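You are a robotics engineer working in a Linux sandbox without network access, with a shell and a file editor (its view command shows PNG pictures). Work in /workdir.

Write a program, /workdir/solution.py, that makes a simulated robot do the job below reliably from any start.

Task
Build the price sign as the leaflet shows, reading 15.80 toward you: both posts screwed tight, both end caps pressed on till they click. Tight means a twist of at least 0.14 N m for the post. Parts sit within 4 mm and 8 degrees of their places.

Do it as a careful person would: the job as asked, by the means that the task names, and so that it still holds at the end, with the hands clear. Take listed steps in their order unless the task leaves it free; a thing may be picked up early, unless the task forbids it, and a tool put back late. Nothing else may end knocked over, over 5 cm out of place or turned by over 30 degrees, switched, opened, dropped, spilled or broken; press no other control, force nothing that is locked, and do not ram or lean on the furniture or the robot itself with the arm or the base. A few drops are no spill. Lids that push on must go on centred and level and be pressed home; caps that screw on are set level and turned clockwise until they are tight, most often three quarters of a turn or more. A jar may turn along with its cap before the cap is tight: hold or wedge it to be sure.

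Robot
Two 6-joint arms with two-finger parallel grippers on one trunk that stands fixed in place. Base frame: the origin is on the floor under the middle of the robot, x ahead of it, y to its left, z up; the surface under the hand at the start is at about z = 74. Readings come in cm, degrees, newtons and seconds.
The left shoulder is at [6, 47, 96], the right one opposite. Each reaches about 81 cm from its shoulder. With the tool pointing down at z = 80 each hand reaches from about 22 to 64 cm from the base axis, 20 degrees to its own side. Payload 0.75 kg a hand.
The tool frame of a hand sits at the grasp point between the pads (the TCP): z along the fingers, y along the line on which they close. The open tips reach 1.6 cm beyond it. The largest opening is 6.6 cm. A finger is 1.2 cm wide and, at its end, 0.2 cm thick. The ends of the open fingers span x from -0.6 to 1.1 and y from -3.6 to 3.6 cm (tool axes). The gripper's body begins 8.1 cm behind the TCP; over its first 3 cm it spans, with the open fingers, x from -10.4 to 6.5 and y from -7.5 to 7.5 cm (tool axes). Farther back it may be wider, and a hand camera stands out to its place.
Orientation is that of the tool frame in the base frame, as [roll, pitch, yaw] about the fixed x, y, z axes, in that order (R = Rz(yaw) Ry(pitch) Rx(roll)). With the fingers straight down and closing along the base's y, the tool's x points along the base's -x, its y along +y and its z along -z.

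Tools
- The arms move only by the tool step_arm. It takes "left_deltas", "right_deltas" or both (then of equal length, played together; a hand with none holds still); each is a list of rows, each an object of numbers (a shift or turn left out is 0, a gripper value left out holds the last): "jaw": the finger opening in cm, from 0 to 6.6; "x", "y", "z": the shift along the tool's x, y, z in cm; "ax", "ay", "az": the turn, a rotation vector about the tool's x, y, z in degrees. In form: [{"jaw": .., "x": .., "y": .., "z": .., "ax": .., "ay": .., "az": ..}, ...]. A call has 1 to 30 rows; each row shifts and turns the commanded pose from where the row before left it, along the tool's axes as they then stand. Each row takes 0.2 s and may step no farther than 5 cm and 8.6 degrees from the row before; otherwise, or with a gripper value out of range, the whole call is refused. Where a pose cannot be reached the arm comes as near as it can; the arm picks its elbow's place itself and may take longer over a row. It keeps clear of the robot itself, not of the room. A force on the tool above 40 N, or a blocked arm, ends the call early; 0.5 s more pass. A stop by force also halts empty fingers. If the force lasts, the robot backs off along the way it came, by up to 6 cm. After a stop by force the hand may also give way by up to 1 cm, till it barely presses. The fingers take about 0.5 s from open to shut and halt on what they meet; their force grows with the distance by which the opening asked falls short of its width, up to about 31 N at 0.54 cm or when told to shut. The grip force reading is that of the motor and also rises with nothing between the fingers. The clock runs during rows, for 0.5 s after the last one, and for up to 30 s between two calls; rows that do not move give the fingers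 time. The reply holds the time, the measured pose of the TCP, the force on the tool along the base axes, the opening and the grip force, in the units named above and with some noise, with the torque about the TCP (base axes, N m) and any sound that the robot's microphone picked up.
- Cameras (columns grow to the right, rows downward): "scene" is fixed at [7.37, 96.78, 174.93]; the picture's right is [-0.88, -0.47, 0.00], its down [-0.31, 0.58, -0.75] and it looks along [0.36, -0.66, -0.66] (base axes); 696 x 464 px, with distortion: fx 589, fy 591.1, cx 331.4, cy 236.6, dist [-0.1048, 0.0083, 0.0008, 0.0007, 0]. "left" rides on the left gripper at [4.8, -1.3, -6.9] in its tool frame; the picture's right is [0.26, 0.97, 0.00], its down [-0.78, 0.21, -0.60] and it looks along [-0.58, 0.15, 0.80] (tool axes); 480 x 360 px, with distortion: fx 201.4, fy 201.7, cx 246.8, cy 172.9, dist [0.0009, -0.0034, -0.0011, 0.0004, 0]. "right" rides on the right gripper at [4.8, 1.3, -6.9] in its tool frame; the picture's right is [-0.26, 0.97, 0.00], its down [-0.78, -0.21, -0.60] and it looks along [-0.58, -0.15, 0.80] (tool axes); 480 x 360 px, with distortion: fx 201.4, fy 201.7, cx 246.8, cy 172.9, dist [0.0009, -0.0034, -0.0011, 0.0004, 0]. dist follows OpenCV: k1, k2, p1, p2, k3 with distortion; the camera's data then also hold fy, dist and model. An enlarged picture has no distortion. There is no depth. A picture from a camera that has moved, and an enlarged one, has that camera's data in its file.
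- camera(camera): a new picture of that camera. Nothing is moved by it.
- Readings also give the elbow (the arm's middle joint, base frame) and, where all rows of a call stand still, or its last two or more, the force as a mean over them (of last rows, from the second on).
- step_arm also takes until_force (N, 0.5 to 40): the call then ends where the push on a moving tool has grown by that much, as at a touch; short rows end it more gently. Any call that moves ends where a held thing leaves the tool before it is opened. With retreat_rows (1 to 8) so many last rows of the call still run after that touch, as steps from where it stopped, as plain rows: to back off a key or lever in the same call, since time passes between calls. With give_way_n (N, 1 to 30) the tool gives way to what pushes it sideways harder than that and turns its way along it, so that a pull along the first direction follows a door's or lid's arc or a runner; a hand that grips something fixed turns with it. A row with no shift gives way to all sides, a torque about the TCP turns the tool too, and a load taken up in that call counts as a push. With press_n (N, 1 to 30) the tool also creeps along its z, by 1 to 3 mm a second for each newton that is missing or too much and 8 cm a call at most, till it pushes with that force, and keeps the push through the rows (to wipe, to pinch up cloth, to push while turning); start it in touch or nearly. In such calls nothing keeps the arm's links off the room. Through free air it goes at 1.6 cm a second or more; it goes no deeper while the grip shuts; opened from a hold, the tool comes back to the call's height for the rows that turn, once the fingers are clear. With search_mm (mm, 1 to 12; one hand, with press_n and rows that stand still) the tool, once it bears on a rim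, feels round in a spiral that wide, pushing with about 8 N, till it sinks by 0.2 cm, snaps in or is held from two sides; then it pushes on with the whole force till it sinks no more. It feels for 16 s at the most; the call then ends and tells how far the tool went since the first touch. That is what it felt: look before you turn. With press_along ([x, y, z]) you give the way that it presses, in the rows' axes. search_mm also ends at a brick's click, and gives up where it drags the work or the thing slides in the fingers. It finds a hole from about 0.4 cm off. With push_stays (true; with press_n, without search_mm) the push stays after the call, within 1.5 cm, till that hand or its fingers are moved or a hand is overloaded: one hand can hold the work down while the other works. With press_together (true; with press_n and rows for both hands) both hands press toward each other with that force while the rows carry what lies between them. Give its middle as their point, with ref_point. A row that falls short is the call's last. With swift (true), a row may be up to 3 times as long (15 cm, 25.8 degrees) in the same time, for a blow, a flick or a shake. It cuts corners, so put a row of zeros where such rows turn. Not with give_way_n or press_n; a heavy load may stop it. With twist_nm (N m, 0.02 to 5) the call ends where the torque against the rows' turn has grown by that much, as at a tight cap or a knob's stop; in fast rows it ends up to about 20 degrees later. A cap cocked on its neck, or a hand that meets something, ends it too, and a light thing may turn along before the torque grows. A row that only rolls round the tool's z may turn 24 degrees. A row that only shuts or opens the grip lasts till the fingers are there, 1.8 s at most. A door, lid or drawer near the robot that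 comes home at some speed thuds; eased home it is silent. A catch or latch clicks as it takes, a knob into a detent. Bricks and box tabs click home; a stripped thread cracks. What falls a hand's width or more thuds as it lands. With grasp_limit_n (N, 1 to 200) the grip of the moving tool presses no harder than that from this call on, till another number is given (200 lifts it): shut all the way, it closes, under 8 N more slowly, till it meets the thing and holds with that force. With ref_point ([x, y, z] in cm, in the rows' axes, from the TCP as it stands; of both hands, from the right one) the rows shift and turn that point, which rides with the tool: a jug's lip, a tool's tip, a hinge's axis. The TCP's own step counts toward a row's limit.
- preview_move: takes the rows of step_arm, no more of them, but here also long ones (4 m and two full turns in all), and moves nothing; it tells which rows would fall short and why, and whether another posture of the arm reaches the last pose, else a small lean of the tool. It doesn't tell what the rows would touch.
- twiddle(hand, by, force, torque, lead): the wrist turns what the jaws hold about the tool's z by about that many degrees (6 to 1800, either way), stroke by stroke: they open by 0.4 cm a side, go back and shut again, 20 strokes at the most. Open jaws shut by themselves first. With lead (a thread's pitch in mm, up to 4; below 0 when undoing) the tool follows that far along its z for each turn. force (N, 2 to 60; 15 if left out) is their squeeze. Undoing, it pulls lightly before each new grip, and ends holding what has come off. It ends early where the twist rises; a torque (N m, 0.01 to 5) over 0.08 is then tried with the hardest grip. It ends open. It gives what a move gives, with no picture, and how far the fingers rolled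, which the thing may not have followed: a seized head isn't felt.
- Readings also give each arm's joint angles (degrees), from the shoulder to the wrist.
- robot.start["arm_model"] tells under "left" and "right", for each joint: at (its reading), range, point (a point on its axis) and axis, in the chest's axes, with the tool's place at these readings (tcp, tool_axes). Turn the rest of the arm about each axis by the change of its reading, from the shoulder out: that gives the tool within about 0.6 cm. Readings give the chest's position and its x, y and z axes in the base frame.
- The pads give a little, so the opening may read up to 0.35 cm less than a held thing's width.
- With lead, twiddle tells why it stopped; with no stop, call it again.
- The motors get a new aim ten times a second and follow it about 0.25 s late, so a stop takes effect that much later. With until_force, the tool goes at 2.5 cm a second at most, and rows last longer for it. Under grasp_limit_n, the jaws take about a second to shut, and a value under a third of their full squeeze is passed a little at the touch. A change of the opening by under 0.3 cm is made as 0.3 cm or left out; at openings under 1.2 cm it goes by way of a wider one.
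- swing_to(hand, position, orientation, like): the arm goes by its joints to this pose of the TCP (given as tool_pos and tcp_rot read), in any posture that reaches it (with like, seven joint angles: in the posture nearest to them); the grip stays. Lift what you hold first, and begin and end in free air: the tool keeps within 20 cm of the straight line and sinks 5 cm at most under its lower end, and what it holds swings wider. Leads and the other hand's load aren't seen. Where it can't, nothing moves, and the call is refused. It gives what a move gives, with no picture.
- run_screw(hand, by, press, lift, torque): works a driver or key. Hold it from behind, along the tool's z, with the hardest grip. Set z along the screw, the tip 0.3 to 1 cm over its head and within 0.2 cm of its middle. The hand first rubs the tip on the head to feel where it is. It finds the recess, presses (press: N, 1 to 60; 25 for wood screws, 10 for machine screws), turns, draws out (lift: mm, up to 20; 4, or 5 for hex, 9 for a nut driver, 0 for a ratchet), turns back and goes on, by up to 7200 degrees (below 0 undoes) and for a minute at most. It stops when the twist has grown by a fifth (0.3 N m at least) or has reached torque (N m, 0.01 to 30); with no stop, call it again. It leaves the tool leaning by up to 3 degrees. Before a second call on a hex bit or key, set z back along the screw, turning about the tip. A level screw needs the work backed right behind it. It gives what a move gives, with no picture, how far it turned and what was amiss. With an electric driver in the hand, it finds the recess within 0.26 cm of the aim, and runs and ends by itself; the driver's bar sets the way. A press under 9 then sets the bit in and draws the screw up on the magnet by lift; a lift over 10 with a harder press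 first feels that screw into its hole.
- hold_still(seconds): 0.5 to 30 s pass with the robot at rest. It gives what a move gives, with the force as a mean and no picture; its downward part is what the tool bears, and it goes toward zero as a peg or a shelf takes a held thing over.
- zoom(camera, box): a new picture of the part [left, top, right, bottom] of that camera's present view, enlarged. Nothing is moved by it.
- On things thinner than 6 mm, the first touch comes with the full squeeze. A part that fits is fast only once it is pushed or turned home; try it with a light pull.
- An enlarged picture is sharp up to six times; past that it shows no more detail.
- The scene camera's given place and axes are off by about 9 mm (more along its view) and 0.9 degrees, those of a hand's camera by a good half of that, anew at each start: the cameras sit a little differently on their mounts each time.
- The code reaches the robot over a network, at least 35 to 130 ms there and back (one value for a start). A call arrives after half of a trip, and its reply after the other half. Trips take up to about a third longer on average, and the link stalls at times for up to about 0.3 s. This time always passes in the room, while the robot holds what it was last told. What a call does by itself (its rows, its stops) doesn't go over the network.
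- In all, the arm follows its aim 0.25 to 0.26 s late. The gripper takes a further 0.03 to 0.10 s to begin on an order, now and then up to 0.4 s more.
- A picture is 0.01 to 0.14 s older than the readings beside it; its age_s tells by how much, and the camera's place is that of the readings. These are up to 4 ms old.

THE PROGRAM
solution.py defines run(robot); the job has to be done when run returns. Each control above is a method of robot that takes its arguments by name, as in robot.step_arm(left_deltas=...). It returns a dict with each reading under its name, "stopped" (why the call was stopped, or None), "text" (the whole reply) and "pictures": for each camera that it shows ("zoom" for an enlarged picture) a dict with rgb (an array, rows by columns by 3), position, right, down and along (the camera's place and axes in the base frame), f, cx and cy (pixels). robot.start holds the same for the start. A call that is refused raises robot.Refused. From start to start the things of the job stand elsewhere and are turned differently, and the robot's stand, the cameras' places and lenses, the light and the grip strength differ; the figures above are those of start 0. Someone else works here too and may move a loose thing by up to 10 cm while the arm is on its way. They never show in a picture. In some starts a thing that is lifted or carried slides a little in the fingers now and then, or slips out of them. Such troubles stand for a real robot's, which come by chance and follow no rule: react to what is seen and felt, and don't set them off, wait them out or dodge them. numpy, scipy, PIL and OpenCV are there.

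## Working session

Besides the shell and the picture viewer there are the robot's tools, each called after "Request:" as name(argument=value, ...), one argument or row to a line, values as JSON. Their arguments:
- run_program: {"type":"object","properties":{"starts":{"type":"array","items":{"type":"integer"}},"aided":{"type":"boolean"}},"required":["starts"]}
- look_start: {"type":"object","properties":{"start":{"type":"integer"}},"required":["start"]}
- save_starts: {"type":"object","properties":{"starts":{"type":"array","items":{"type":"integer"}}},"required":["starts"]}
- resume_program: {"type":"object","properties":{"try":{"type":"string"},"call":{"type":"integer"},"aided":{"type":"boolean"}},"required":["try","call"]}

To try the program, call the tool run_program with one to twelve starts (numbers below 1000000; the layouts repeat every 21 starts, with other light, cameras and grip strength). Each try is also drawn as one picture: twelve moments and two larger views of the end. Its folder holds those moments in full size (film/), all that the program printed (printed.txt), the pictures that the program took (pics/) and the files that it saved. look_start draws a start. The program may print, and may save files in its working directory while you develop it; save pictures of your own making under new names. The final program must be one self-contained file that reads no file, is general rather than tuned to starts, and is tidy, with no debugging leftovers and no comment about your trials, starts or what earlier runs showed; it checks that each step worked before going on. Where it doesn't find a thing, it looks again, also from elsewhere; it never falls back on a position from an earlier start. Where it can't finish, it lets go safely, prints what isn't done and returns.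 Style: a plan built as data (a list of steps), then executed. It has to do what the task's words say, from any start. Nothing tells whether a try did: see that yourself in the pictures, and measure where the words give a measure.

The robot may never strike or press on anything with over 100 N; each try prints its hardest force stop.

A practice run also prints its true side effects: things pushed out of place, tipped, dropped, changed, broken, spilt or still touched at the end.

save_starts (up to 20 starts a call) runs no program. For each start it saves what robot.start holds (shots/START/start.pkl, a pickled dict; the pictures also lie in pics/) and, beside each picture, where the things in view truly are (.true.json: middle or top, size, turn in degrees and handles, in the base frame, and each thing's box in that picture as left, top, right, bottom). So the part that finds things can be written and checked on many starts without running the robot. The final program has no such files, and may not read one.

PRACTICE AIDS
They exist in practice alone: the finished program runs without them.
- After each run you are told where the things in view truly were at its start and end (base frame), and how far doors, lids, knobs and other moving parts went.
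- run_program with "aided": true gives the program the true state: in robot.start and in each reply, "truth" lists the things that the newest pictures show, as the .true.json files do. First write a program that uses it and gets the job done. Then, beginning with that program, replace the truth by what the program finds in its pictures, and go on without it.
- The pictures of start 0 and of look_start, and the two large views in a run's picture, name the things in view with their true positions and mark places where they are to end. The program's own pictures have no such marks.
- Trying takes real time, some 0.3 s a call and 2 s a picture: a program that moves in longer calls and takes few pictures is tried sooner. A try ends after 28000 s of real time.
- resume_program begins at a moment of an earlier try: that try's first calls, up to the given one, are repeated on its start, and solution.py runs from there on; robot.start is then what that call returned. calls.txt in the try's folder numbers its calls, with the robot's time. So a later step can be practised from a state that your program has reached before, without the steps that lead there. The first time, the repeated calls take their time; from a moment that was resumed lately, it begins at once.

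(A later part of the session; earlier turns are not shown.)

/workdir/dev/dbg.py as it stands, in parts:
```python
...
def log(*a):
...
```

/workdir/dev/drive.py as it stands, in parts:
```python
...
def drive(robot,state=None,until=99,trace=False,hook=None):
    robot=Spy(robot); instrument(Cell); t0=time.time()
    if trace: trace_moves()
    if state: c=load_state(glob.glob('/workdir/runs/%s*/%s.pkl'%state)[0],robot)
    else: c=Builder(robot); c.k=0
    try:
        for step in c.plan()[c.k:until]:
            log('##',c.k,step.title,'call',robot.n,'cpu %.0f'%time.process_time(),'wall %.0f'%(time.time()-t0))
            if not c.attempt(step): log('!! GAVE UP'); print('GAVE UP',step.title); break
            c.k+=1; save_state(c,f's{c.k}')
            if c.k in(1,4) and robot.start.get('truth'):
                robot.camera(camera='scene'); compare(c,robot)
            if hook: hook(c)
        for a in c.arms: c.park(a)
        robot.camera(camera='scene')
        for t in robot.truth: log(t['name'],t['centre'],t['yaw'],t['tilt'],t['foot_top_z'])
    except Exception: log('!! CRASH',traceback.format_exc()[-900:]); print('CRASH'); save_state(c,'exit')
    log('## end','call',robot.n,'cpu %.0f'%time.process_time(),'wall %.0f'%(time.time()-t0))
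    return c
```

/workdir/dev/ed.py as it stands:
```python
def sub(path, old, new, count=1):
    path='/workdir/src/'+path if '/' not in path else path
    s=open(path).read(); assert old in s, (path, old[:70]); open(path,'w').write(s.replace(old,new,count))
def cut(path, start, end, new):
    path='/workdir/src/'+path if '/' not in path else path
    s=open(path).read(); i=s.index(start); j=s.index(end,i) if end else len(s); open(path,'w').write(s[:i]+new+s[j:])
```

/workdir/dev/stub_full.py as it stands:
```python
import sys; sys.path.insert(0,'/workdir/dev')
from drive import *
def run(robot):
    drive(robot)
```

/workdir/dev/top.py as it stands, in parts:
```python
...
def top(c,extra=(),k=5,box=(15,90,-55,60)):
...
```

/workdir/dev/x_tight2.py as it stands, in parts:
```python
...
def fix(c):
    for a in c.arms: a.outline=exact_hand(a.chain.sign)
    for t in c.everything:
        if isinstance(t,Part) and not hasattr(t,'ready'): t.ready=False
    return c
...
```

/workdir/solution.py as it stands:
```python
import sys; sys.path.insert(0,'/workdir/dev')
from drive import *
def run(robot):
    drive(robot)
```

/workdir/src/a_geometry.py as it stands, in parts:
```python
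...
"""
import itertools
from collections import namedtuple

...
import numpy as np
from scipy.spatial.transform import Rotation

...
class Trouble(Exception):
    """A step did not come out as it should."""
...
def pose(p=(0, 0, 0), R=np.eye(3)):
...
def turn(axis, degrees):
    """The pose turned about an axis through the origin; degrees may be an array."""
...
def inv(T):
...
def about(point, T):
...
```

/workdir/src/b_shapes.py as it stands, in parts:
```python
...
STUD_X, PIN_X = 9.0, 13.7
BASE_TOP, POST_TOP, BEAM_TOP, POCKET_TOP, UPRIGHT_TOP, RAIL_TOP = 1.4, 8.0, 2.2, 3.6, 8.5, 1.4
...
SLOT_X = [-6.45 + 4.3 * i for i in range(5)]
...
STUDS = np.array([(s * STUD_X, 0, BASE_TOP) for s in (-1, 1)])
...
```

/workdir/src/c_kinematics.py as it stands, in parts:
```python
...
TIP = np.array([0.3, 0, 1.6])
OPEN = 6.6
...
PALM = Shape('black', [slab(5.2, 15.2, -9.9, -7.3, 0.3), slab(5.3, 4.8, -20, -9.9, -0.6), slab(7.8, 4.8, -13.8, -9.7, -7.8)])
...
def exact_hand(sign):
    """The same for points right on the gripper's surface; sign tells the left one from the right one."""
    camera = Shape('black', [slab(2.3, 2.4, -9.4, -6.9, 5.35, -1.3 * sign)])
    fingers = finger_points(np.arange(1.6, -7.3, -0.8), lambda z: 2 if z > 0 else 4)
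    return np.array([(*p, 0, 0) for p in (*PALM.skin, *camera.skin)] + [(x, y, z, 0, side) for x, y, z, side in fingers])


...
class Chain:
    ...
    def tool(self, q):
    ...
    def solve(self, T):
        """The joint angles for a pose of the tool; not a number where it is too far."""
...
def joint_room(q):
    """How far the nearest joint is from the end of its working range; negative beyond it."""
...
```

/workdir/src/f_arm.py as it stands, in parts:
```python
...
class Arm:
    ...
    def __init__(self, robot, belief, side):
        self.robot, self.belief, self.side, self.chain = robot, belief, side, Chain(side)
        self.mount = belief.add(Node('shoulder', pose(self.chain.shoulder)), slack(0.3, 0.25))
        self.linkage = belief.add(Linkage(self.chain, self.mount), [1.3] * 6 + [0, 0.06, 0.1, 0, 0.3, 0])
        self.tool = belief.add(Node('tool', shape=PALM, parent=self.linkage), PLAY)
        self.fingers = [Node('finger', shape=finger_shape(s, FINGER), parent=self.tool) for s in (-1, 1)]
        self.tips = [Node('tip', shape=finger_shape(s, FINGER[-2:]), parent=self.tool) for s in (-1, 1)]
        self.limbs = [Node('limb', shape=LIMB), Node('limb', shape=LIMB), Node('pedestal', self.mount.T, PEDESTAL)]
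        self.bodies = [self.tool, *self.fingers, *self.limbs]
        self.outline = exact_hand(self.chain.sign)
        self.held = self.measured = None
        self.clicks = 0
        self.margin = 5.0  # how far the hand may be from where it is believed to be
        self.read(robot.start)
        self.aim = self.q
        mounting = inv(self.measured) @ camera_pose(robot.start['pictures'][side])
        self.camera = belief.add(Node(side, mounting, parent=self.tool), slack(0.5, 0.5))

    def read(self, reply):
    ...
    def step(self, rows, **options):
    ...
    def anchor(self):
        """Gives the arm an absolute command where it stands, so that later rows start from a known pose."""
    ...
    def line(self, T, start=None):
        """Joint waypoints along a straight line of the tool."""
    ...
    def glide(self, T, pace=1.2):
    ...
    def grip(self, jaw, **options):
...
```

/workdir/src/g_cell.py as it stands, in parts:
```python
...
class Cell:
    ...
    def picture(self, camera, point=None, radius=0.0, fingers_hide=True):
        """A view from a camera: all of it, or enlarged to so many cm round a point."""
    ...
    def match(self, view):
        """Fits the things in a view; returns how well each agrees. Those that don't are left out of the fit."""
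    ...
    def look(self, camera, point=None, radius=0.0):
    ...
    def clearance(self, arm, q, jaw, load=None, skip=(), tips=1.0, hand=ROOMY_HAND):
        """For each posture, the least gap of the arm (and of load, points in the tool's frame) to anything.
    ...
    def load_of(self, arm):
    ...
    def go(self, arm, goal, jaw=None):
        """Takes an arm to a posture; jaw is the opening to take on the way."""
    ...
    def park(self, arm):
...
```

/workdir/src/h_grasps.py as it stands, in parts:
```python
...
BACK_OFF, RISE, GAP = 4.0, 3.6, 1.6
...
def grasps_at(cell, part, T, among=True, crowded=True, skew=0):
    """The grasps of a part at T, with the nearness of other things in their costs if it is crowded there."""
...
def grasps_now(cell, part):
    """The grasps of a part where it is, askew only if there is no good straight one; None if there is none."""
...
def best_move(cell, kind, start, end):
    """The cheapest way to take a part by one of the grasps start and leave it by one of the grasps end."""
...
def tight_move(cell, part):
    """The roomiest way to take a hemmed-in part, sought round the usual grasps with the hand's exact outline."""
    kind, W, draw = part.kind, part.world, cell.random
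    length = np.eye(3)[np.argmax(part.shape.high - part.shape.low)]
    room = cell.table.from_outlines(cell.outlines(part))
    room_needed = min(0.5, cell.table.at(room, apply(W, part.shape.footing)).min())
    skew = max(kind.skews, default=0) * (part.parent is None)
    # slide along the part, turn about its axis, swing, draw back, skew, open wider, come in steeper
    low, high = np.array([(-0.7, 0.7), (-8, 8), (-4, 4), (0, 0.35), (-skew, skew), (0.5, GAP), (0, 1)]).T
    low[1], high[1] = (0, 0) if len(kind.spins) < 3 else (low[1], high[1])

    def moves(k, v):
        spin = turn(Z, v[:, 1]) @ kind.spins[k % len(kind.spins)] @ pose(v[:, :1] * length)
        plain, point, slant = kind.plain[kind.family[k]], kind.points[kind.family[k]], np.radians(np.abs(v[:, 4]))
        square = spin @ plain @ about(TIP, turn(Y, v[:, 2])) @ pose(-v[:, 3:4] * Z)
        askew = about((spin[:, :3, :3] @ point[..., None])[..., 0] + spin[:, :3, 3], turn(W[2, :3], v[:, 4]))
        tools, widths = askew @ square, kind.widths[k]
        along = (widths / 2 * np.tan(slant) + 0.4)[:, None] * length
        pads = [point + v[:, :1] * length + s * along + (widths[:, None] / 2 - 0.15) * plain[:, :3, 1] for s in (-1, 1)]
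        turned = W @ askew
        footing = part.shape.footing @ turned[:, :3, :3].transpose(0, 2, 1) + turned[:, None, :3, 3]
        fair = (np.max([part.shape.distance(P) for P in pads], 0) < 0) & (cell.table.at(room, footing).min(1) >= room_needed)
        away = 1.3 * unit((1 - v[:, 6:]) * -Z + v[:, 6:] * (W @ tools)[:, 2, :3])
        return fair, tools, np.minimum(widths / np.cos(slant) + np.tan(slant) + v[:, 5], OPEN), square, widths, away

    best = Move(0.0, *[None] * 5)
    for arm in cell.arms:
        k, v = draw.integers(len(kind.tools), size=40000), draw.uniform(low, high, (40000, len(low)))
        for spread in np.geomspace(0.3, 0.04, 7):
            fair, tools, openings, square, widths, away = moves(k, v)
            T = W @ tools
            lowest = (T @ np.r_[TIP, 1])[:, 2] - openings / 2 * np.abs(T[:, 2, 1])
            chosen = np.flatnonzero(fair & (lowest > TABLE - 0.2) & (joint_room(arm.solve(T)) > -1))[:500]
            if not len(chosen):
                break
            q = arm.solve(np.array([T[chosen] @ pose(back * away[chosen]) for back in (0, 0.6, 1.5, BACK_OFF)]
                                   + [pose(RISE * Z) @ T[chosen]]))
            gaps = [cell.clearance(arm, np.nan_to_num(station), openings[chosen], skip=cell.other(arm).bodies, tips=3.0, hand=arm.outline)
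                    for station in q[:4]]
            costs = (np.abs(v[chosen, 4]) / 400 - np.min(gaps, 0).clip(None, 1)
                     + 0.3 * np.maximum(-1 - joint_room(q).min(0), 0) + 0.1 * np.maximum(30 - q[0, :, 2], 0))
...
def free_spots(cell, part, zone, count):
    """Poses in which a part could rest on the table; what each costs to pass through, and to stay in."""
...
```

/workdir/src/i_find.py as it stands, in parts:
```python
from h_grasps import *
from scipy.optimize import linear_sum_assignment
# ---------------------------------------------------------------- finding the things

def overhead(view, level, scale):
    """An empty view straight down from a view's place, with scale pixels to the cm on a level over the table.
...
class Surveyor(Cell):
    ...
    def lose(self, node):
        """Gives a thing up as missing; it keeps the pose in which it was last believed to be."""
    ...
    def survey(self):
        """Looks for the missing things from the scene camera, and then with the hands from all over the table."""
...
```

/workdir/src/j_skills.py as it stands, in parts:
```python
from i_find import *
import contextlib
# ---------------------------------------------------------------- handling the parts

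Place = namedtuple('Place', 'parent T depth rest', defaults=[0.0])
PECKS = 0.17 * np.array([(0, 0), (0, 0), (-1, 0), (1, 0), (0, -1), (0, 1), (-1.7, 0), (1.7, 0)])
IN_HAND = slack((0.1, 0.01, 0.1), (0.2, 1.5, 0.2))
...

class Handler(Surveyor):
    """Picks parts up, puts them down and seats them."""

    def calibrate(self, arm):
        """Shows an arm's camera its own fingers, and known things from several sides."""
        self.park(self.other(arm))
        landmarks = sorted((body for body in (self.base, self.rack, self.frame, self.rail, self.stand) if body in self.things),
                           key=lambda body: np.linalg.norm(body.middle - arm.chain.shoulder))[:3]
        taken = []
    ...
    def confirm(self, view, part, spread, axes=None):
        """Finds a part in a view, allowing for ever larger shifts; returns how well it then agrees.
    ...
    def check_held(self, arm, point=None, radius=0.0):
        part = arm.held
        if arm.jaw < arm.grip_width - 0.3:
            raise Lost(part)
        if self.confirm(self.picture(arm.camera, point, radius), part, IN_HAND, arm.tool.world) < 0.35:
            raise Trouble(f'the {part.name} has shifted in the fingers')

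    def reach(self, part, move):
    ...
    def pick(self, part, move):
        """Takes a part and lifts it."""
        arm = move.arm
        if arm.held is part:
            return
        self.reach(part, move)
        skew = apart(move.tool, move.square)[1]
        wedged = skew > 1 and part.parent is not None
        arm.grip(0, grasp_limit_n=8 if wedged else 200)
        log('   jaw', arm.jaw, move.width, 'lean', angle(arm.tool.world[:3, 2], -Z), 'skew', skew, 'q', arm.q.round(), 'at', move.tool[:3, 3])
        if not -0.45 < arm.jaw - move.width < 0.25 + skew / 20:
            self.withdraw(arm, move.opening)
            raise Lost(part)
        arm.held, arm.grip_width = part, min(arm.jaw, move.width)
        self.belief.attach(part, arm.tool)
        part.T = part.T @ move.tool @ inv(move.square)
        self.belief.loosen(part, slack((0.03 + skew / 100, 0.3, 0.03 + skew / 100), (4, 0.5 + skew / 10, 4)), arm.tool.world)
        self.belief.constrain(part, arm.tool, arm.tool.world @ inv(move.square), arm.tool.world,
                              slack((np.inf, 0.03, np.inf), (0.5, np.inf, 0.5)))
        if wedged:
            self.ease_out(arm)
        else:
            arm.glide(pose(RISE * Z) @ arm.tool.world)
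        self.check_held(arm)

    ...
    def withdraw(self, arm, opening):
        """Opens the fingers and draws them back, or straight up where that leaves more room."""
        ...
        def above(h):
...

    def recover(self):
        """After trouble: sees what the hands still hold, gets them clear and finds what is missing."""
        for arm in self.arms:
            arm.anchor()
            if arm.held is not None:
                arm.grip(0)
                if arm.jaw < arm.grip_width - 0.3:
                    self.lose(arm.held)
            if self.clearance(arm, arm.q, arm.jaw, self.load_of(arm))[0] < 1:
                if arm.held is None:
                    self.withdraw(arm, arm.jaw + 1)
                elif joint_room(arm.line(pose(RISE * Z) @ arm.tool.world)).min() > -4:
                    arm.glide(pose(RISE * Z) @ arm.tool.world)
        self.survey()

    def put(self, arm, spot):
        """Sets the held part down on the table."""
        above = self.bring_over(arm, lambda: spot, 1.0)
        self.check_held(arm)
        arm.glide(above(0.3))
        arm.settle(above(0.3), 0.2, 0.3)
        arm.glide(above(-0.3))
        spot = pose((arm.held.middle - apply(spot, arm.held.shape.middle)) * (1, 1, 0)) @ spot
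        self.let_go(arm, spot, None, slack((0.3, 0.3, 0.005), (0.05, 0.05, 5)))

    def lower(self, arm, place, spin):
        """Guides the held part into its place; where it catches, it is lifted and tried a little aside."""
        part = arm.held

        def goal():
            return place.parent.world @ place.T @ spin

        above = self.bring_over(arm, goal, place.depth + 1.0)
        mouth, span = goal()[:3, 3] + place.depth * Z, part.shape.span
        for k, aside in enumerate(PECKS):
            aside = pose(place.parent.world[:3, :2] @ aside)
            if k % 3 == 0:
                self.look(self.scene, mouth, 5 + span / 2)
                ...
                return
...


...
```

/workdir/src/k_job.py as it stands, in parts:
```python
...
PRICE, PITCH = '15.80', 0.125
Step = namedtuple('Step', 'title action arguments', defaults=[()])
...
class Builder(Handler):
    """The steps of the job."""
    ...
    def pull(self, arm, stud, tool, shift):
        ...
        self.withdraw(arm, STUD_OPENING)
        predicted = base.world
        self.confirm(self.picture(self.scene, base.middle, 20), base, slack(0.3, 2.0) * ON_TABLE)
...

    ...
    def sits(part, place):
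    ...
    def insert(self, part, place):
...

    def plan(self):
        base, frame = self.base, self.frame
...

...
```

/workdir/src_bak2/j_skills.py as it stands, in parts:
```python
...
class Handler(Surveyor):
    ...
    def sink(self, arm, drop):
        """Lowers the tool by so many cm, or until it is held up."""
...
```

```bash
cd /workdir/dev; cat > /tmp/e2.py <<'E'
import sys; sys.path.insert(0,'/workdir/dev')
from ed import *
sub('c_kinematics.py',"    return np.array([(*p, 0, 0) for p in (*PALM.skin, *camera.skin)]","    palm = [*PALM.skin, *camera.skin, *np.linspace((0.3, -7, -7.3), (0.3, 7, -7.3), 11)]\n    return np.array([(*p, 0, 0) for p in palm]")
sub('h_grasps.py',"(-4, 4), (0, 0.35), (-skew, skew)","(-4, 4), (0, 1), (-skew, skew)")
sub('h_grasps.py',"""    low, high = np.array([(-0.7, 0.7), (-8, 8),""","""    low, high = np.array([(-0.7, 0.7), (-twirl, twirl),""")
sub('h_grasps.py',"    low[1], high[1] = (0, 0) if len(kind.spins) < 3 else (low[1], high[1])\n","")
sub('h_grasps.py',"    skew = max(kind.skews, default=0) * (part.parent is None)\n","    skew, twirl = max(kind.skews, default=0) * (part.parent is None), 8 * (len(kind.spins) > 2)\n")
sub('h_grasps.py',"        square = spin @ plain @ about(TIP, turn(Y, v[:, 2])) @ pose(-v[:, 3:4] * Z)\n",
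"""        spare = (np.linalg.norm((plain @ np.r_[TIP, 1])[:, :3] - point, axis=1, keepdims=True) - 0.3).clip(0)
        square = spin @ plain @ about(TIP, turn(Y, v[:, 2])) @ pose(-spare * v[:, 3:4] * Z)
""")
sub('h_grasps.py',"    for arm in cell.arms:\n        k, v = draw","    for arm in 2 * cell.arms:\n        k, v = draw")
# ---- setting down and recovering
sub('j_skills.py','''class Handler(Surveyor):''','''class Shifted(Trouble):
    """A held part is not seen where it should be in the fingers."""


class Handler(Surveyor):''')
sub('j_skills.py',"raise Trouble(f'the {part.name} has shifted in the fingers')","raise Shifted(f'the {part.name} has shifted in the fingers')")
sub('j_skills.py','''    def lower(self, arm, place, spin):''','''    def set_down(self, arm):
        """Lowers what a hand holds onto a free spot until it touches, and leaves it there to be found anew."""
        part, start = arm.held, grasps_now(self, arm.held)
        spots, passing, _ = free_spots(self, part, [], 300)
        for spot in spots[np.argsort(passing + np.linalg.norm(spots[:, :3, 3] - part.at, axis=1) / 20)]:
            move = best_move(self, part.kind, start, grasps_at(self, part, spot))
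            T = spot @ move.spin @ inv(part.T)
            if move.cost < 8 and joint_room(arm.solve(np.array([T, pose(7 * Z) @ T]))).min() > 0:
                self.go(arm, arm.solve(pose(7 * Z) @ T))
                arm.sink(T, 6)
                self.lose(part)
                return self.withdraw(arm, OPEN)
        raise Trouble(f'there is no room to set the {part.name} down')

    def stand_clear(self):
        """Empties the hands and takes them away from the table."""
        for arm in self.arms:
            if arm.held is not None:
                self.set_down(arm)
        for arm in self.arms:
            self.park(arm)

    def lower(self, arm, place, spin):''')
cut('j_skills.py','    def recover(self):','    def put(self','''    def recover(self, trouble):
        """After trouble: sees what the hands still hold, and gets them clear of what they may touch."""
        if isinstance(trouble, Lost):
            self.lose(trouble.part)
        for arm in self.arms:
            arm.anchor()
            if arm.held is not None:
                arm.grip(0, grasp_limit_n=200)
                if arm.jaw < arm.grip_width - 0.3:
                    self.lose(arm.held)
            if self.clearance(arm, arm.q, arm.jaw, self.load_of(arm))[0] < 1:
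                if arm.held is None:
                    self.withdraw(arm, arm.jaw + 1)
                elif joint_room(arm.line(pose(RISE * Z) @ arm.tool.world)).min() > -4:
                    arm.glide(pose(RISE * Z) @ arm.tool.world)
        if isinstance(trouble, Shifted):
            self.stand_clear()

''')
cut('k_job.py','    def plan(self):',None,'''    def review(self, jobs):
        """Makes sure, with the hands clear, that every part is still in its place."""
        self.stand_clear()
        marks = self.look(self.scene, self.frame.middle, 22)
        amiss = [part.name for part, place in jobs if marks.get(part, 1) < 0.3 or not self.sits(part, place)]
        if amiss:
            raise Trouble('not seen in place: ' + ', '.join(amiss))

    def plan(self):
        base, frame = self.base, self.frame
        posts = [(part, Place(base, pose(stud), 1.1, 0.5)) for part, stud in zip(self.posts, STUDS)]
        framing = frame, Place(base, pose((BASE_TOP + POST_TOP) * Z), 1.6)
        tiles = [(self.tiles[sign], Place(frame, pose((x, 0, BEAM_TOP)), 1.4)) for sign, x in zip(PRICE, SLOT_X)]
        railing = self.rail, Place(frame, pose(UPRIGHT_TOP * Z), 2.6)
        caps = [(part, Place(frame, pose((s * PIN_X, 0, UPRIGHT_TOP + RAIL_TOP)), 1.2, 0.27)) for part, s in zip(self.caps, (-1, 1))]
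        offer = self.card, Place(frame, pose((UPRIGHT_TOP + RAIL_TOP) * Z), 1.4)
        loose = [(part, place.T if place.parent is base else framing[1].T @ place.T) for part, place in [*caps, *posts, framing, railing]]
        readying = [[Step(f'lay the {part.name} ready', self.make_ready, (part, T, urgency)) for part, T in loose] for urgency in range(3)]
        return [Step('find the large things', self.sight_table),
                *(Step(f'calibrate the {arm.side} arm', self.calibrate, (arm,)) for arm in self.arms),
                Step('find all parts', self.take_stock),
                Step('read the tiles', self.read_tiles),
                *readying[0],
                *readying[1],
                Step('draw the base within reach', self.draw_base),
                *readying[2],
                *(Step(f'screw the {job[0].name} tight', self.screw, job) for job in posts),
                *(Step(f'seat the {job[0].name}', self.insert, job) for job in [framing, *tiles, railing]),
                *(Step(f'press the {job[0].name} on', self.press_on, job) for job in caps),
                Step('seat the card', self.insert, offer),
                Step('check the finished sign', self.review, ([*posts, framing, *tiles, railing, *caps, offer],))]

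    def attempt(self, step, tries=7, search=True):
        """Carries out a step, anew after any trouble and a search for what is missing; returns whether it worked."""
        last = None
        for _ in range(tries):
            try:
                if last is not None:
                    self.recover(last)
                if last is not None and search:
                    self.survey()
                step.action(*step.arguments)
                return True
            except (Trouble, self.robot.Refused) as trouble:
                print(f'Trying to {step.title}: {trouble}')
                log('!! TROUBLE', step.title, ':', str(trouble)[:200])
                last = trouble
        return False


def run(robot):
    builder = Builder(robot)
    plan = builder.plan()
    done = list(itertools.takewhile(builder.attempt, plan))
    if len(done) == len(plan):
        print('The sign is built.')
    else:
        print('Not done:', '; '.join(dict.fromkeys(step.title for step in plan[len(done):])))
        builder.attempt(Step('let go and stand clear', builder.stand_clear), 4, search=False)
''')
E
python3 /tmp/e2.py; python3 x_tight2.py
cat > build.py <<'E'
"""src/*.py -> one tidy file"""
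import ast, glob, re, sys
out=[]
for f in sorted(glob.glob('/workdir/src/[a-k]_*.py')):
    L=[l for l in open(f).read().rstrip('\n').split('\n')]
    if not f.endswith('a_geometry.py'):
        while L[0].startswith(('from ','import ')): L.pop(0)
        L=['','']+L
    out+=[l for l in L if not re.match(r'\s*(if [^:]*: )?log\(',l) and not l.rstrip().endswith('# dev')]
s='\n'.join(out)+'\n'
s=s.replace('import itertools\n','import contextlib\nimport functools\nimport itertools\n',1)
s=s.replace('from scipy.spatial.transform','from scipy.optimize import linear_sum_assignment\nfrom scipy.sparse.csgraph import shortest_path\nfrom scipy.spatial import ConvexHull\nfrom scipy.spatial.transform',1)
ast.parse(s); assert 'log(' not in s
open(sys.argv[1] if len(sys.argv)>1 else '/workdir/solution.py','w').write(s)
print(len(s.split('\n')),'lines; longest',max(map(len,s.split('\n'))))
E
sed -i 's/^        predicted = base.world$/        predicted = base.world  # dev/' ../src/j_skills.py ../src/k_job.py; python3 build.py /tmp/sol.py; cd /tmp; python3 -c "import sol; print(sol.run)"
```

```text
450 128
036_start210 -0.59 right open 3.8 skew 12 lean 34 [-0.2   0.02  2.15] [  22.   69.   38.   -8.   40. -152.] away [-0.04 -0.01  1.3 ] 7.6s
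036_start210 -0.48 right open 3.3 skew 12 lean 34 [-0.22  0.03  2.1 ] [  21.   68.   39.   -5.   39. -154.] away [-0.29 -0.08  1.26] 7.6s
036_start210 -0.57 right open 4.3 skew 12 lean 34 [-0.27  0.02  2.17] [  22.   69.   38.   -8.   40. -152.] away [-0.23 -0.05  1.28] 7.1s
036_start221 -0.78 left open 3.1 skew 1 lean 27 [-0.25  0.09  1.04] [ 24.  69.  35. -24.  64. -62.] away [-0.39 -0.29  1.2 ] 9.8s
036_start221 -0.74 left open 3.1 skew 4 lean 29 [-0.26  0.09  1.09] [ 24.  69.  36. -26.  63. -64.] away [-0.43 -0.32  1.18] 9.6s
036_start221 -0.70 left open 3.2 skew 8 lean 25 [-0.27  0.11  0.99] [ 23.  67.  38. -21.  61. -56.] away [-0.4  -0.23  1.22] 10.0s
036_start225 the left post is out of reach
036_start225 the left post is out of reach
036_start225 -0.50 left open 4.8 skew 42 lean 49 [-0.23  0.04  1.78] [ 37.  69.  45. -50.  30.  75.] away [-0.47  0.08  1.21] 5.4s
2266 lines; longest 141
<function run at 0x7efe35c320c0>
```

```bash
cd /workdir/dev; cat > /tmp/e3.py <<'E'
import sys; sys.path.insert(0,'/workdir/dev')
from ed import *
sub('j_skills.py','''class Shifted(Trouble):
    """A held part is not seen where it should be in the fingers."""


''','')
sub('j_skills.py','''        if self.confirm(self.picture(arm.camera, point, radius), part, IN_HAND, arm.tool.world) < 0.35:
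            raise Shifted(f'the {part.name} has shifted in the fingers')
''','''        seen = self.confirm(self.picture(arm.camera, point, radius), part, IN_HAND, arm.tool.world) >= 0.35
        arm.doubts = 0 if seen else arm.doubts + 1
        if not seen:
            raise Trouble(f'the {part.name} has shifted in the fingers')
''')
sub('j_skills.py','''        if isinstance(trouble, Shifted):
            self.stand_clear()
''','''            if arm.held is not None and arm.doubts > 1:
                self.set_down(arm)
''')
sub('j_skills.py',"arm.held, arm.grip_width = part, min(arm.jaw, move.width)","arm.held, arm.grip_width, arm.doubts = part, min(arm.jaw, move.width), 0")
sub('f_arm.py',"        self.clicks = 0\n","        self.clicks = self.doubts = self.grip_width = 0\n")
sub('h_grasps.py',"(lowest > TABLE - 0.2) & (joint_room(arm.solve(T)) > -1))[:500]","(lowest > TABLE - spread) & (joint_room(arm.solve(T)) > -1 - 6 * spread))[:500]")
sub('h_grasps.py',"np.geomspace(0.3, 0.04, 7)","np.geomspace(0.3, 0.03, 8)")
E
python3 /tmp/e3.py; sed -i 's/for a in c.arms: a.outline=exact_hand(a.chain.sign)/for a in c.arms: a.outline=exact_hand(a.chain.sign); a.doubts=0/' x_tight2.py;  python3 x_tight2.py
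```

```text
450 128
036_start210 -0.80 right open 3.5 skew 9 lean 31 [-0.21  0.05  2.97] [  18.   69.   37.   10.   44. -166.] away [-0.14 -0.09  1.29] 8.3s
036_start210 -0.56 right open 3.6 skew 12 lean 34 [-0.23  0.02  2.09] [  22.   69.   38.   -8.   40. -152.] away [-0.53 -0.12  1.18] 8.7s
036_start210 -0.20 right open 3.8 skew 9 lean 30 [-0.24  0.07  4.1 ] [17. 68. 37. 14. 46. 10.] away [-0.06 -0.04  1.3 ] 8.1s
036_start221 -0.80 left open 3.1 skew 0 lean 27 [-0.25  0.09  1.04] [ 24.  69.  35. -24.  63. -62.] away [-0.46 -0.33  1.17] 11.5s
036_start221 -0.61 left open 3.1 skew 3 lean 32 [-0.21  0.09  1.82] [ 24.  69.  36. -30.  63. -54.] away [-0.5  -0.42  1.12] 11.7s
036_start221 -0.56 left open 3.2 skew 7 lean 29 [-0.22  0.1   1.76] [ 24.  69.  36. -27.  64. -52.] away [-0.4  -0.32  1.19] 11.0s
036_start225 -0.70 left open 5.0 skew 42 lean 50 [-0.15  0.03  1.93] [ 37.  69.  45. -51.  30.  75.] away [-0.15  0.03  1.29] 6.3s
036_start225 -0.69 left open 5.0 skew 42 lean 49 [-0.15  0.03  1.91] [ 37.  69.  45. -50.  30.  74.] away [-0.  -0.   1.3] 5.7s
036_start225 -0.70 left open 5.0 skew 42 lean 50 [-0.15  0.03  1.9 ] [ 37.  69.  45. -50.  30.  75.] away [-0.31  0.05  1.26] 7.0s
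```

```bash
cd /workdir/dev; python3 - <<'E'
from ed import *
sub('/workdir/dev/drive.py',"        for a in c.arms: c.park(a)\n","        c.attempt(Step('let go and stand clear', c.stand_clear), 4, search=False)\n")
sub('/workdir/dev/drive.py',"            log('##',c.k,step.title,","            log('##',c.k,step.title,")
E
cp stub_full.py ../solution.py; python3 -c "import drive"
```

```text
(no output)
```

Request:
run_program(
  starts=[231,242,246,234,238,247,248,239],
  aided=true,
)

```text
start 231: the program ran to its end; ended at 1327 s after 1073 calls; force stops 0; side effects: none; picture: runs/046_start231/film.png
truly, at the start (base frame, cm): sign frame middle [49.7, -29.2, 79.5], turned -86.0 degrees; figure one tile middle [51.5, 26.9, 77.6], turned -90.0 degrees; figure five tile middle [58.5, 37.7, 77.6], turned -90.0 degrees; point tile middle [51.5, 32.3, 77.6], turned -90.0 degrees; figure zero tile middle [58.5, 43.1, 77.6], turned -90.0 degrees; top rail middle [57.0, -29.0, 75.4], turned -96.0 degrees; offer card middle [64.0, -25.0, 78.1], turned -90.0 degrees; post middle [44.1, 11.6, 75.2], turned -101.0 degrees; post middle [69.8, -22.9, 75.2], turned -74.0 degrees; end cap middle [38.6, 8.8, 75.1], turned -174.0 degrees; end cap middle [40.0, -13.2, 75.1], turned 108.0 degrees; sign base middle [60.0, 5.0, 75.2], turned -90.0 degrees; figure nine tile middle [58.5, 26.9, 77.6], turned -90.0 degrees; figure six tile middle [58.5, 32.3, 77.6], turned -90.0 degrees
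truly, at the end (base frame, cm): sign frame middle [35.5, 4.6, 89.0], turned -85.0 degrees; figure one tile middle [34.9, 11.0, 88.7], turned -85.0 degrees; figure five tile middle [35.3, 6.7, 88.7], turned -85.0 degrees; point tile middle [35.6, 2.4, 88.7], turned -85.0 degrees; figure eight tile middle [36.0, -1.8, 88.7], turned -85.0 degrees; figure zero tile middle [36.4, -6.1, 88.7], turned -85.0 degrees; top rail middle [35.4, 4.6, 93.3], turned -85.0 degrees; offer card middle [35.5, 4.7, 97.1], turned -85.0 degrees; post middle [34.7, 13.6, 80.2], turned 154.0 degrees; post middle [36.2, -4.3, 80.2], turned -85.0 degrees; end cap middle [34.3, 18.1, 94.4], turned -11.0 degrees; end cap middle [36.6, -9.0, 94.4], turned -125.0 degrees; figure three tile middle [51.5, 37.7, 77.6], turned -90.0 degrees
Trying to press the left cap on: the left cap is not where it was

start 242: the program ran to its end; ended at 1611 s after 1277 calls; force stops 5, the hardest at 40 N; side effects: none; picture: runs/046_start242/film.png
truly, at the start (base frame, cm): sign frame middle [56.6, -16.2, 79.5], turned -90.0 degrees; figure one tile middle [56.5, 31.9, 77.6], turned -90.0 degrees; figure five tile middle [63.5, 42.7, 77.6], turned -90.0 degrees; point tile middle [56.5, 37.3, 77.6], turned -90.0 degrees; figure eight tile middle [56.5, 48.1, 77.6], turned -90.0 degrees; figure zero tile middle [63.5, 48.1, 77.6], turned -90.0 degrees; top rail middle [61.3, -25.1, 75.4], turned -89.0 degrees; offer card middle [69.0, -20.0, 78.1], turned -90.0 degrees; post middle [68.6, 32.2, 75.2], turned 82.0 degrees; post middle [38.0, -17.1, 75.2], turned -71.0 degrees; end cap middle [47.6, 24.2, 75.1], turned -43.0 degrees; end cap middle [44.5, 2.5, 75.1], turned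 -168.0 degrees
truly, at the end (base frame, cm): sign frame middle [35.7, 4.4, 89.0], turned -87.0 degrees; figure one tile middle [35.5, 10.8, 88.7], turned -87.0 degrees; figure five tile middle [35.7, 6.5, 88.7], turned -87.0 degrees; point tile middle [35.9, 2.3, 88.7], turned -87.0 degrees; figure eight tile middle [36.1, -2.0, 88.7], turned -87.0 degrees; top rail middle [35.8, 4.3, 93.3], turned -87.0 degrees; offer card middle [35.8, 4.3, 97.1], turned -87.0 degrees; post middle [35.3, 13.4, 80.2], turned -145.0 degrees; post middle [36.2, -4.5, 80.2], turned -40.0 degrees; end cap middle [35.1, 18.0, 94.4], turned 35.0 degrees; end cap middle [36.4, -9.2, 94.4], turned -161.0 degrees
Trying to lay the right post ready: the right post is not where it was
Trying to lay the right post ready: the right post is not where it was

start 246: the program ran to its end; ended at 1444 s after 1208 calls; force stops 1, the hardest at 40 N; side effects: none; picture: runs/046_start246/film.png
truly, at the start (base frame, cm): sign frame middle [38.1, -23.9, 79.5], turned -103.0 degrees; figure one tile middle [46.5, 31.9, 77.6], turned -90.0 degrees; figure five tile middle [53.5, 42.7, 77.6], turned -90.0 degrees; point tile middle [46.5, 37.3, 77.6], turned -90.0 degrees; figure eight tile middle [46.5, 48.1, 77.6], turned -90.0 degrees; figure zero tile middle [53.5, 48.1, 77.6], turned -90.0 degrees; top rail middle [46.8, -20.6, 75.4], turned -92.0 degrees; offer card middle [59.0, -20.0, 78.1], turned -90.0 degrees; post middle [69.8, 12.6, 75.2], turned 42.0 degrees; post middle [35.1, 5.6, 75.2], turned 10.0 degrees; end cap middle [40.4, 18.8, 75.1], turned 157.0 degrees; end cap middle [36.7, 10.9, 75.1], turned -16.0 degrees; sign base middle [55.0, 10.0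, 75.2], turned -90.0 degrees
truly, at the end (base frame, cm): sign frame middle [36.8, 3.7, 89.0], turned -87.0 degrees; figure one tile middle [36.5, 10.1, 88.7], turned -87.0 degrees; figure five tile middle [36.7, 5.8, 88.7], turned -86.0 degrees; point tile middle [37.0, 1.5, 88.7], turned -87.0 degrees; figure eight tile middle [37.2, -2.8, 88.7], turned -86.0 degrees; figure zero tile middle [37.5, -7.1, 88.7], turned -86.0 degrees; top rail middle [36.9, 3.6, 93.3], turned 93.0 degrees; offer card middle [36.9, 3.6, 97.1], turned -86.0 degrees; post middle [36.3, 12.7, 80.2], turned 102.0 degrees; post middle [37.3, -5.3, 80.2], turned 149.0 degrees; end cap middle [36.0, 17.3, 94.4], turned -65.0 degrees; end cap middle [37.6, -9.9, 94.4], turned 134.0 degrees
Trying to lay the right post ready: the left arm cannot reach that pose
Trying to press the right cap on: the right cap has shifted in the fingers

start 234: the program ran to its end; ended at 1492 s after 1130 calls; force stops 1, the hardest at 40 N; side effects: none; picture: runs/046_start234/film.png
truly, at the start (base frame, cm): sign frame middle [35.6, -25.6, 79.5], turned 89.0 degrees; figure one tile middle [51.5, 16.9, 77.6], turned -90.0 degrees; figure five tile middle [58.5, 27.7, 77.6], turned -90.0 degrees; point tile middle [51.5, 22.3, 77.6], turned -90.0 degrees; figure eight tile middle [51.5, 33.1, 77.6], turned -90.0 degrees; figure zero tile middle [58.5, 33.1, 77.6], turned -90.0 degrees; top rail middle [53.1, -37.5, 75.4], turned 101.0 degrees; offer card middle [64.0, -35.0, 78.1], turned -90.0 degrees; post middle [38.7, 10.0, 75.2], turned 97.0 degrees; post middle [70.9, -19.4, 75.2], turned 44.0 degrees; end cap middle [46.4, 12.8, 75.1], turned -104.0 degrees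; end cap middle [50.2, -5.5, 75.1], turned 53.0 degrees; sign base middle [60.0, -5.0, 75.2], turned -90.0 degrees; figure nine tile middle [58.5, 16.9, 77.6], turned -90.0 degrees; figure three tile middle [51.5, 27.7, 77.6], turned -90.0 degrees
truly, at the end (base frame, cm): sign frame middle [36.0, 4.6, 89.0], turned -84.0 degrees; figure one tile middle [35.3, 11.0, 88.7], turned -84.0 degrees; figure five tile middle [35.8, 6.8, 88.7], turned -84.0 degrees; point tile middle [36.3, 2.5, 88.7], turned -84.0 degrees; figure eight tile middle [36.7, -1.8, 88.7], turned -84.0 degrees; figure zero tile middle [37.2, -6.1, 88.7], turned -84.0 degrees; top rail middle [36.0, 4.5, 93.3], turned 96.0 degrees; offer card middle [36.1, 4.5, 97.1], turned -84.0 degrees; post middle [35.1, 13.5, 80.2], turned 83.0 degrees; post middle [37.0, -4.4, 80.2], turned 69.0 degrees; end cap middle [34.5, 18.1, 94.4], turned -7.0 degrees; end cap middle [37.5, -8.9, 94.4], turned 23.0 degrees

start 238: the program ran to its end; ended at 1390 s after 1176 calls; force stops 1, the hardest at 40 N; side effects: none; picture: runs/046_start238/film.png
truly, at the start (base frame, cm): sign frame middle [35.1, -20.7, 79.5], turned 130.0 degrees; figure one tile middle [51.5, 31.9, 77.6], turned -90.0 degrees; figure five tile middle [58.5, 42.7, 77.6], turned -90.0 degrees; point tile middle [51.5, 37.3, 77.6], turned -90.0 degrees; figure eight tile middle [51.5, 48.1, 77.6], turned -90.0 degrees; figure zero tile middle [58.5, 48.1, 77.6], turned -90.0 degrees; top rail middle [56.9, -25.5, 75.4], turned -84.0 degrees; offer card middle [64.0, -20.0, 78.1], turned -90.0 degrees; post middle [37.0, 34.6, 75.2], turned 116.0 degrees; post middle [47.5, -1.2, 75.2], turned -25.0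 degrees; end cap middle [71.4, 23.7, 75.1], turned -52.0 degrees; end cap middle [47.1, 14.2, 75.1], turned 52.0 degrees; sign base middle [60.0, 10.0, 75.2], turned -90.0 degrees; figure nine tile middle [58.5, 31.9, 77.6], turned -90.0 degrees; figure three tile middle [51.5, 42.7, 77.6], turned -90.0 degrees
truly, at the end (base frame, cm): sign frame middle [35.1, 3.1, 89.0], turned -86.0 degrees; figure one tile middle [34.7, 9.5, 88.7], turned -86.0 degrees; figure five tile middle [34.9, 5.2, 88.7], turned -86.0 degrees; point tile middle [35.2, 1.0, 88.7], turned -86.0 degrees; figure eight tile middle [35.4, -3.3, 88.7], turned -86.0 degrees; figure zero tile middle [35.8, -7.6, 88.7], turned -86.0 degrees; top rail middle [52.0, -10.0, 75.4], turned -124.0 degrees; offer card middle [64.0, -20.0, 78.1], turned -90.0 degrees; post middle [34.5, 12.0, 80.2], turned -176.0 degrees; post middle [35.7, -5.9, 80.2], turned -45.0 degrees; end cap middle [71.4, 23.7, 75.1], turned -52.0 degrees; end cap middle [38.8, 48.5, 75.1], turned -119.0 degrees
Trying to lay the right post ready: the right post is not where it was
Trying to seat the rail: the rail does not go into its place
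Trying to seat the rail: the right arm was stopped: stopped in row 1 (right hand): the force on the tool passed its limit at 40 N (the readings are from after the stop); the commanded pose is now the measured one
Trying to seat the rail: the rail does not go into its place
Trying to seat the rail: the right arm cannot go straight there
Trying to seat the rail: the rail cannot be brought there as it is held
Trying to seat the rail: the rail cannot be brought there as it is held
Trying to seat the rail: the rail cannot be brought there as it is held
GAVE UP seat the rail

start 247: the program ran to its end; ended at 1485 s after 1230 calls; force stops 0; side effects: none; picture: runs/046_start247/film.png
truly, at the start (base frame, cm): sign frame middle [34.9, -25.9, 79.5], turned 159.0 degrees; figure one tile middle [51.5, 16.9, 77.6], turned -90.0 degrees; figure five tile middle [58.5, 27.7, 77.6], turned -90.0 degrees; point tile middle [51.5, 22.3, 77.6], turned -90.0 degrees; figure eight tile middle [51.5, 33.1, 77.6], turned -90.0 degrees; figure zero tile middle [58.5, 33.1, 77.6], turned -90.0 degrees; top rail middle [57.8, -43.0, 75.4], turned 87.0 degrees; offer card middle [64.0, -35.0, 78.1], turned -90.0 degrees; post middle [59.1, 11.5, 75.2], turned 176.0 degrees; post middle [42.3, -1.0, 75.2], turned -120.0 degrees; end cap middle [69.9, 12.5, 75.1], turned 81.0 degrees; end cap middle [46.7, -15.2, 75.1], turned -7.0 degrees; figure nine tile middle [58.5, 16.9, 77.6], turned -90.0 degrees; figure three tile middle [51.5, 27.7, 77.6], turned -90.0 degrees; sign base middle [60.0, -5.0, 75.2], turned -90.0 degrees; figure six tile middle [58.5, 22.3, 77.6], turned -90.0 degrees
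truly, at the end (base frame, cm): sign frame middle [34.9, 3.7, 89.0], turned -88.0 degrees; figure one tile middle [34.7, 10.2, 88.7], turned -88.0 degrees; figure five tile middle [34.8, 5.8, 88.7], turned -88.0 degrees; point tile middle [35.0, 1.6, 88.7], turned -88.0 degrees; figure zero tile middle [35.2, -7.0, 88.7], turned -88.0 degrees; top rail middle [34.9, 3.8, 93.3], turned 92.0 degrees; offer card middle [64.0, -35.0, 78.1], turned -90.0 degrees; post middle [34.6, 12.7, 80.2], turned -116.0 degrees; post middle [35.2, -5.2, 80.2], turned -58.0 degrees; end cap middle [34.5, 17.3, 94.4], turned -27.0 degrees; end cap middle [35.4, -6.7, 94.4], turned 3.0 degrees
Trying to press the right cap on: the right cap has shifted in the fingers
Trying to press the right cap on: the right cap has shifted in the fingers
Trying to press the right cap on: the right cap has shifted in the fingers
Trying to press the right cap on: the right cap is not where it was
Trying to press the right cap on: not found: right cap
Trying to press the right cap on: not found: right cap
Trying to press the right cap on: not found: right cap
GAVE UP press the right cap on

start 248: the program ran to its end; ended at 1410 s after 1107 calls; force stops 0; side effects: none; picture: runs/046_start248/film.png
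truly, at the start (base frame, cm): sign frame middle [42.1, -25.5, 79.5], turned -64.0 degrees; figure one tile middle [51.5, 26.9, 77.6], turned -90.0 degrees; figure five tile middle [58.5, 37.7, 77.6], turned -90.0 degrees; point tile middle [51.5, 32.3, 77.6], turned -90.0 degrees; figure eight tile middle [51.5, 43.1, 77.6], turned -90.0 degrees; figure zero tile middle [58.5, 43.1, 77.6], turned -90.0 degrees; top rail middle [57.0, -34.2, 75.4], turned -97.0 degrees; offer card middle [64.0, -25.0, 78.1], turned -90.0 degrees; post middle [65.2, 39.3, 75.3], turned -60.0 degrees; post middle [39.6, 0.5, 75.2], turned 37.0 degrees; end cap middle [44.3, 22.4, 75.1], turned 56.0 degrees; figure nine tile middle [58.5, 26.9, 77.6], turned -90.0 degrees; figure three tile middle [51.5, 37.7, 77.6], turned -90.0 degrees; sign base middle [60.0, 5.0, 75.2], turned -90.0 degrees; figure six tile middle [58.5, 32.3, 77.6], turned -90.0 degrees
truly, at the end (base frame, cm): sign frame middle [36.1, 3.2, 89.0], turned -95.0 degrees; figure one tile middle [36.6, 9.6, 88.7], turned -95.0 degrees; figure five tile middle [36.3, 5.3, 88.7], turned -94.0 degrees; point tile middle [35.9, 1.1, 88.7], turned -94.0 degrees; figure eight tile middle [35.6, -3.2, 88.7], turned -95.0 degrees; figure zero tile middle [35.3, -7.5, 88.7], turned -95.0 degrees; top rail middle [36.1, 3.3, 93.3], turned -95.0 degrees; offer card middle [36.1, 3.3, 97.1], turned -94.0 degrees; post middle [36.8, 12.1, 80.2], turned -87.0 degrees; post middle [35.4, -5.8, 80.2], turned 99.0 degrees; end cap middle [37.2, 16.8, 94.4], turned 146.0 degrees; end cap middle [35.0, -10.4, 94.4], turned 94.0 degrees
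Trying to lay the left post ready: the left post is not where it was

start 239: the program ran to its end; ended at 1417 s after 1092 calls; force stops 1, the hardest at 40 N; side effects: none; picture: runs/046_start239/film.png
truly, at the start (base frame, cm): sign frame middle [54.6, -23.4, 79.5], turned -84.0 degrees; figure one tile middle [56.5, 31.9, 77.6], turned -90.0 degrees; figure five tile middle [63.5, 42.7, 77.6], turned -90.0 degrees; point tile middle [56.5, 37.3, 77.6], turned -90.0 degrees; figure eight tile middle [56.5, 48.1, 77.6], turned -90.0 degrees; figure zero tile middle [63.5, 48.1, 77.6], turned -90.0 degrees; top rail middle [62.6, -25.1, 75.4], turned -92.0 degrees; offer card middle [69.0, -20.0, 78.1], turned -90.0 degrees; post middle [47.2, 38.6, 75.2], turned -149.0 degrees; post middle [44.4, -11.3, 75.2], turned 47.0 degrees; end cap middle [50.2, 14.1, 75.1], turned 15.0 degrees; end cap middle [56.6, 4.3, 75.1], turned -163.0 degrees; figure nine tile middle [63.5, 31.9, 77.6], turned -90.0 degrees; sign base middle [65.0, 10.0, 75.2], turned -90.0 degrees; figure three tile middle [56.5, 42.7, 77.6], turned -90.0 degrees; figure six tile middle [63.5, 37.3, 77.6], turned -90.0 degrees
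truly, at the end (base frame, cm): sign frame middle [36.1, 4.8, 89.0], turned -88.0 degrees; figure one tile middle [35.8, 11.2, 88.7], turned -87.0 degrees; figure zero tile middle [36.6, -5.9, 88.7], turned -88.0 degrees; top rail middle [36.0, 4.7, 93.3], turned -87.0 degrees; offer card middle [36.0, 4.7, 97.1], turned -87.0 degrees; post middle [35.7, 13.8, 80.2], turned -98.0 degrees; post middle [36.5, -4.2, 80.2], turned 123.0 degrees; end cap middle [35.5, 18.4, 94.4], turned 115.0 degrees; end cap middle [36.7, -8.8, 94.4], turned 130.0 degrees
Trying to lay the left post ready: the left arm was stopped: stopped in row 5 (left hand): the held thing left the tool; the commanded pose is now the measured one
Trying to lay the left post ready: the left post is not where it was
```

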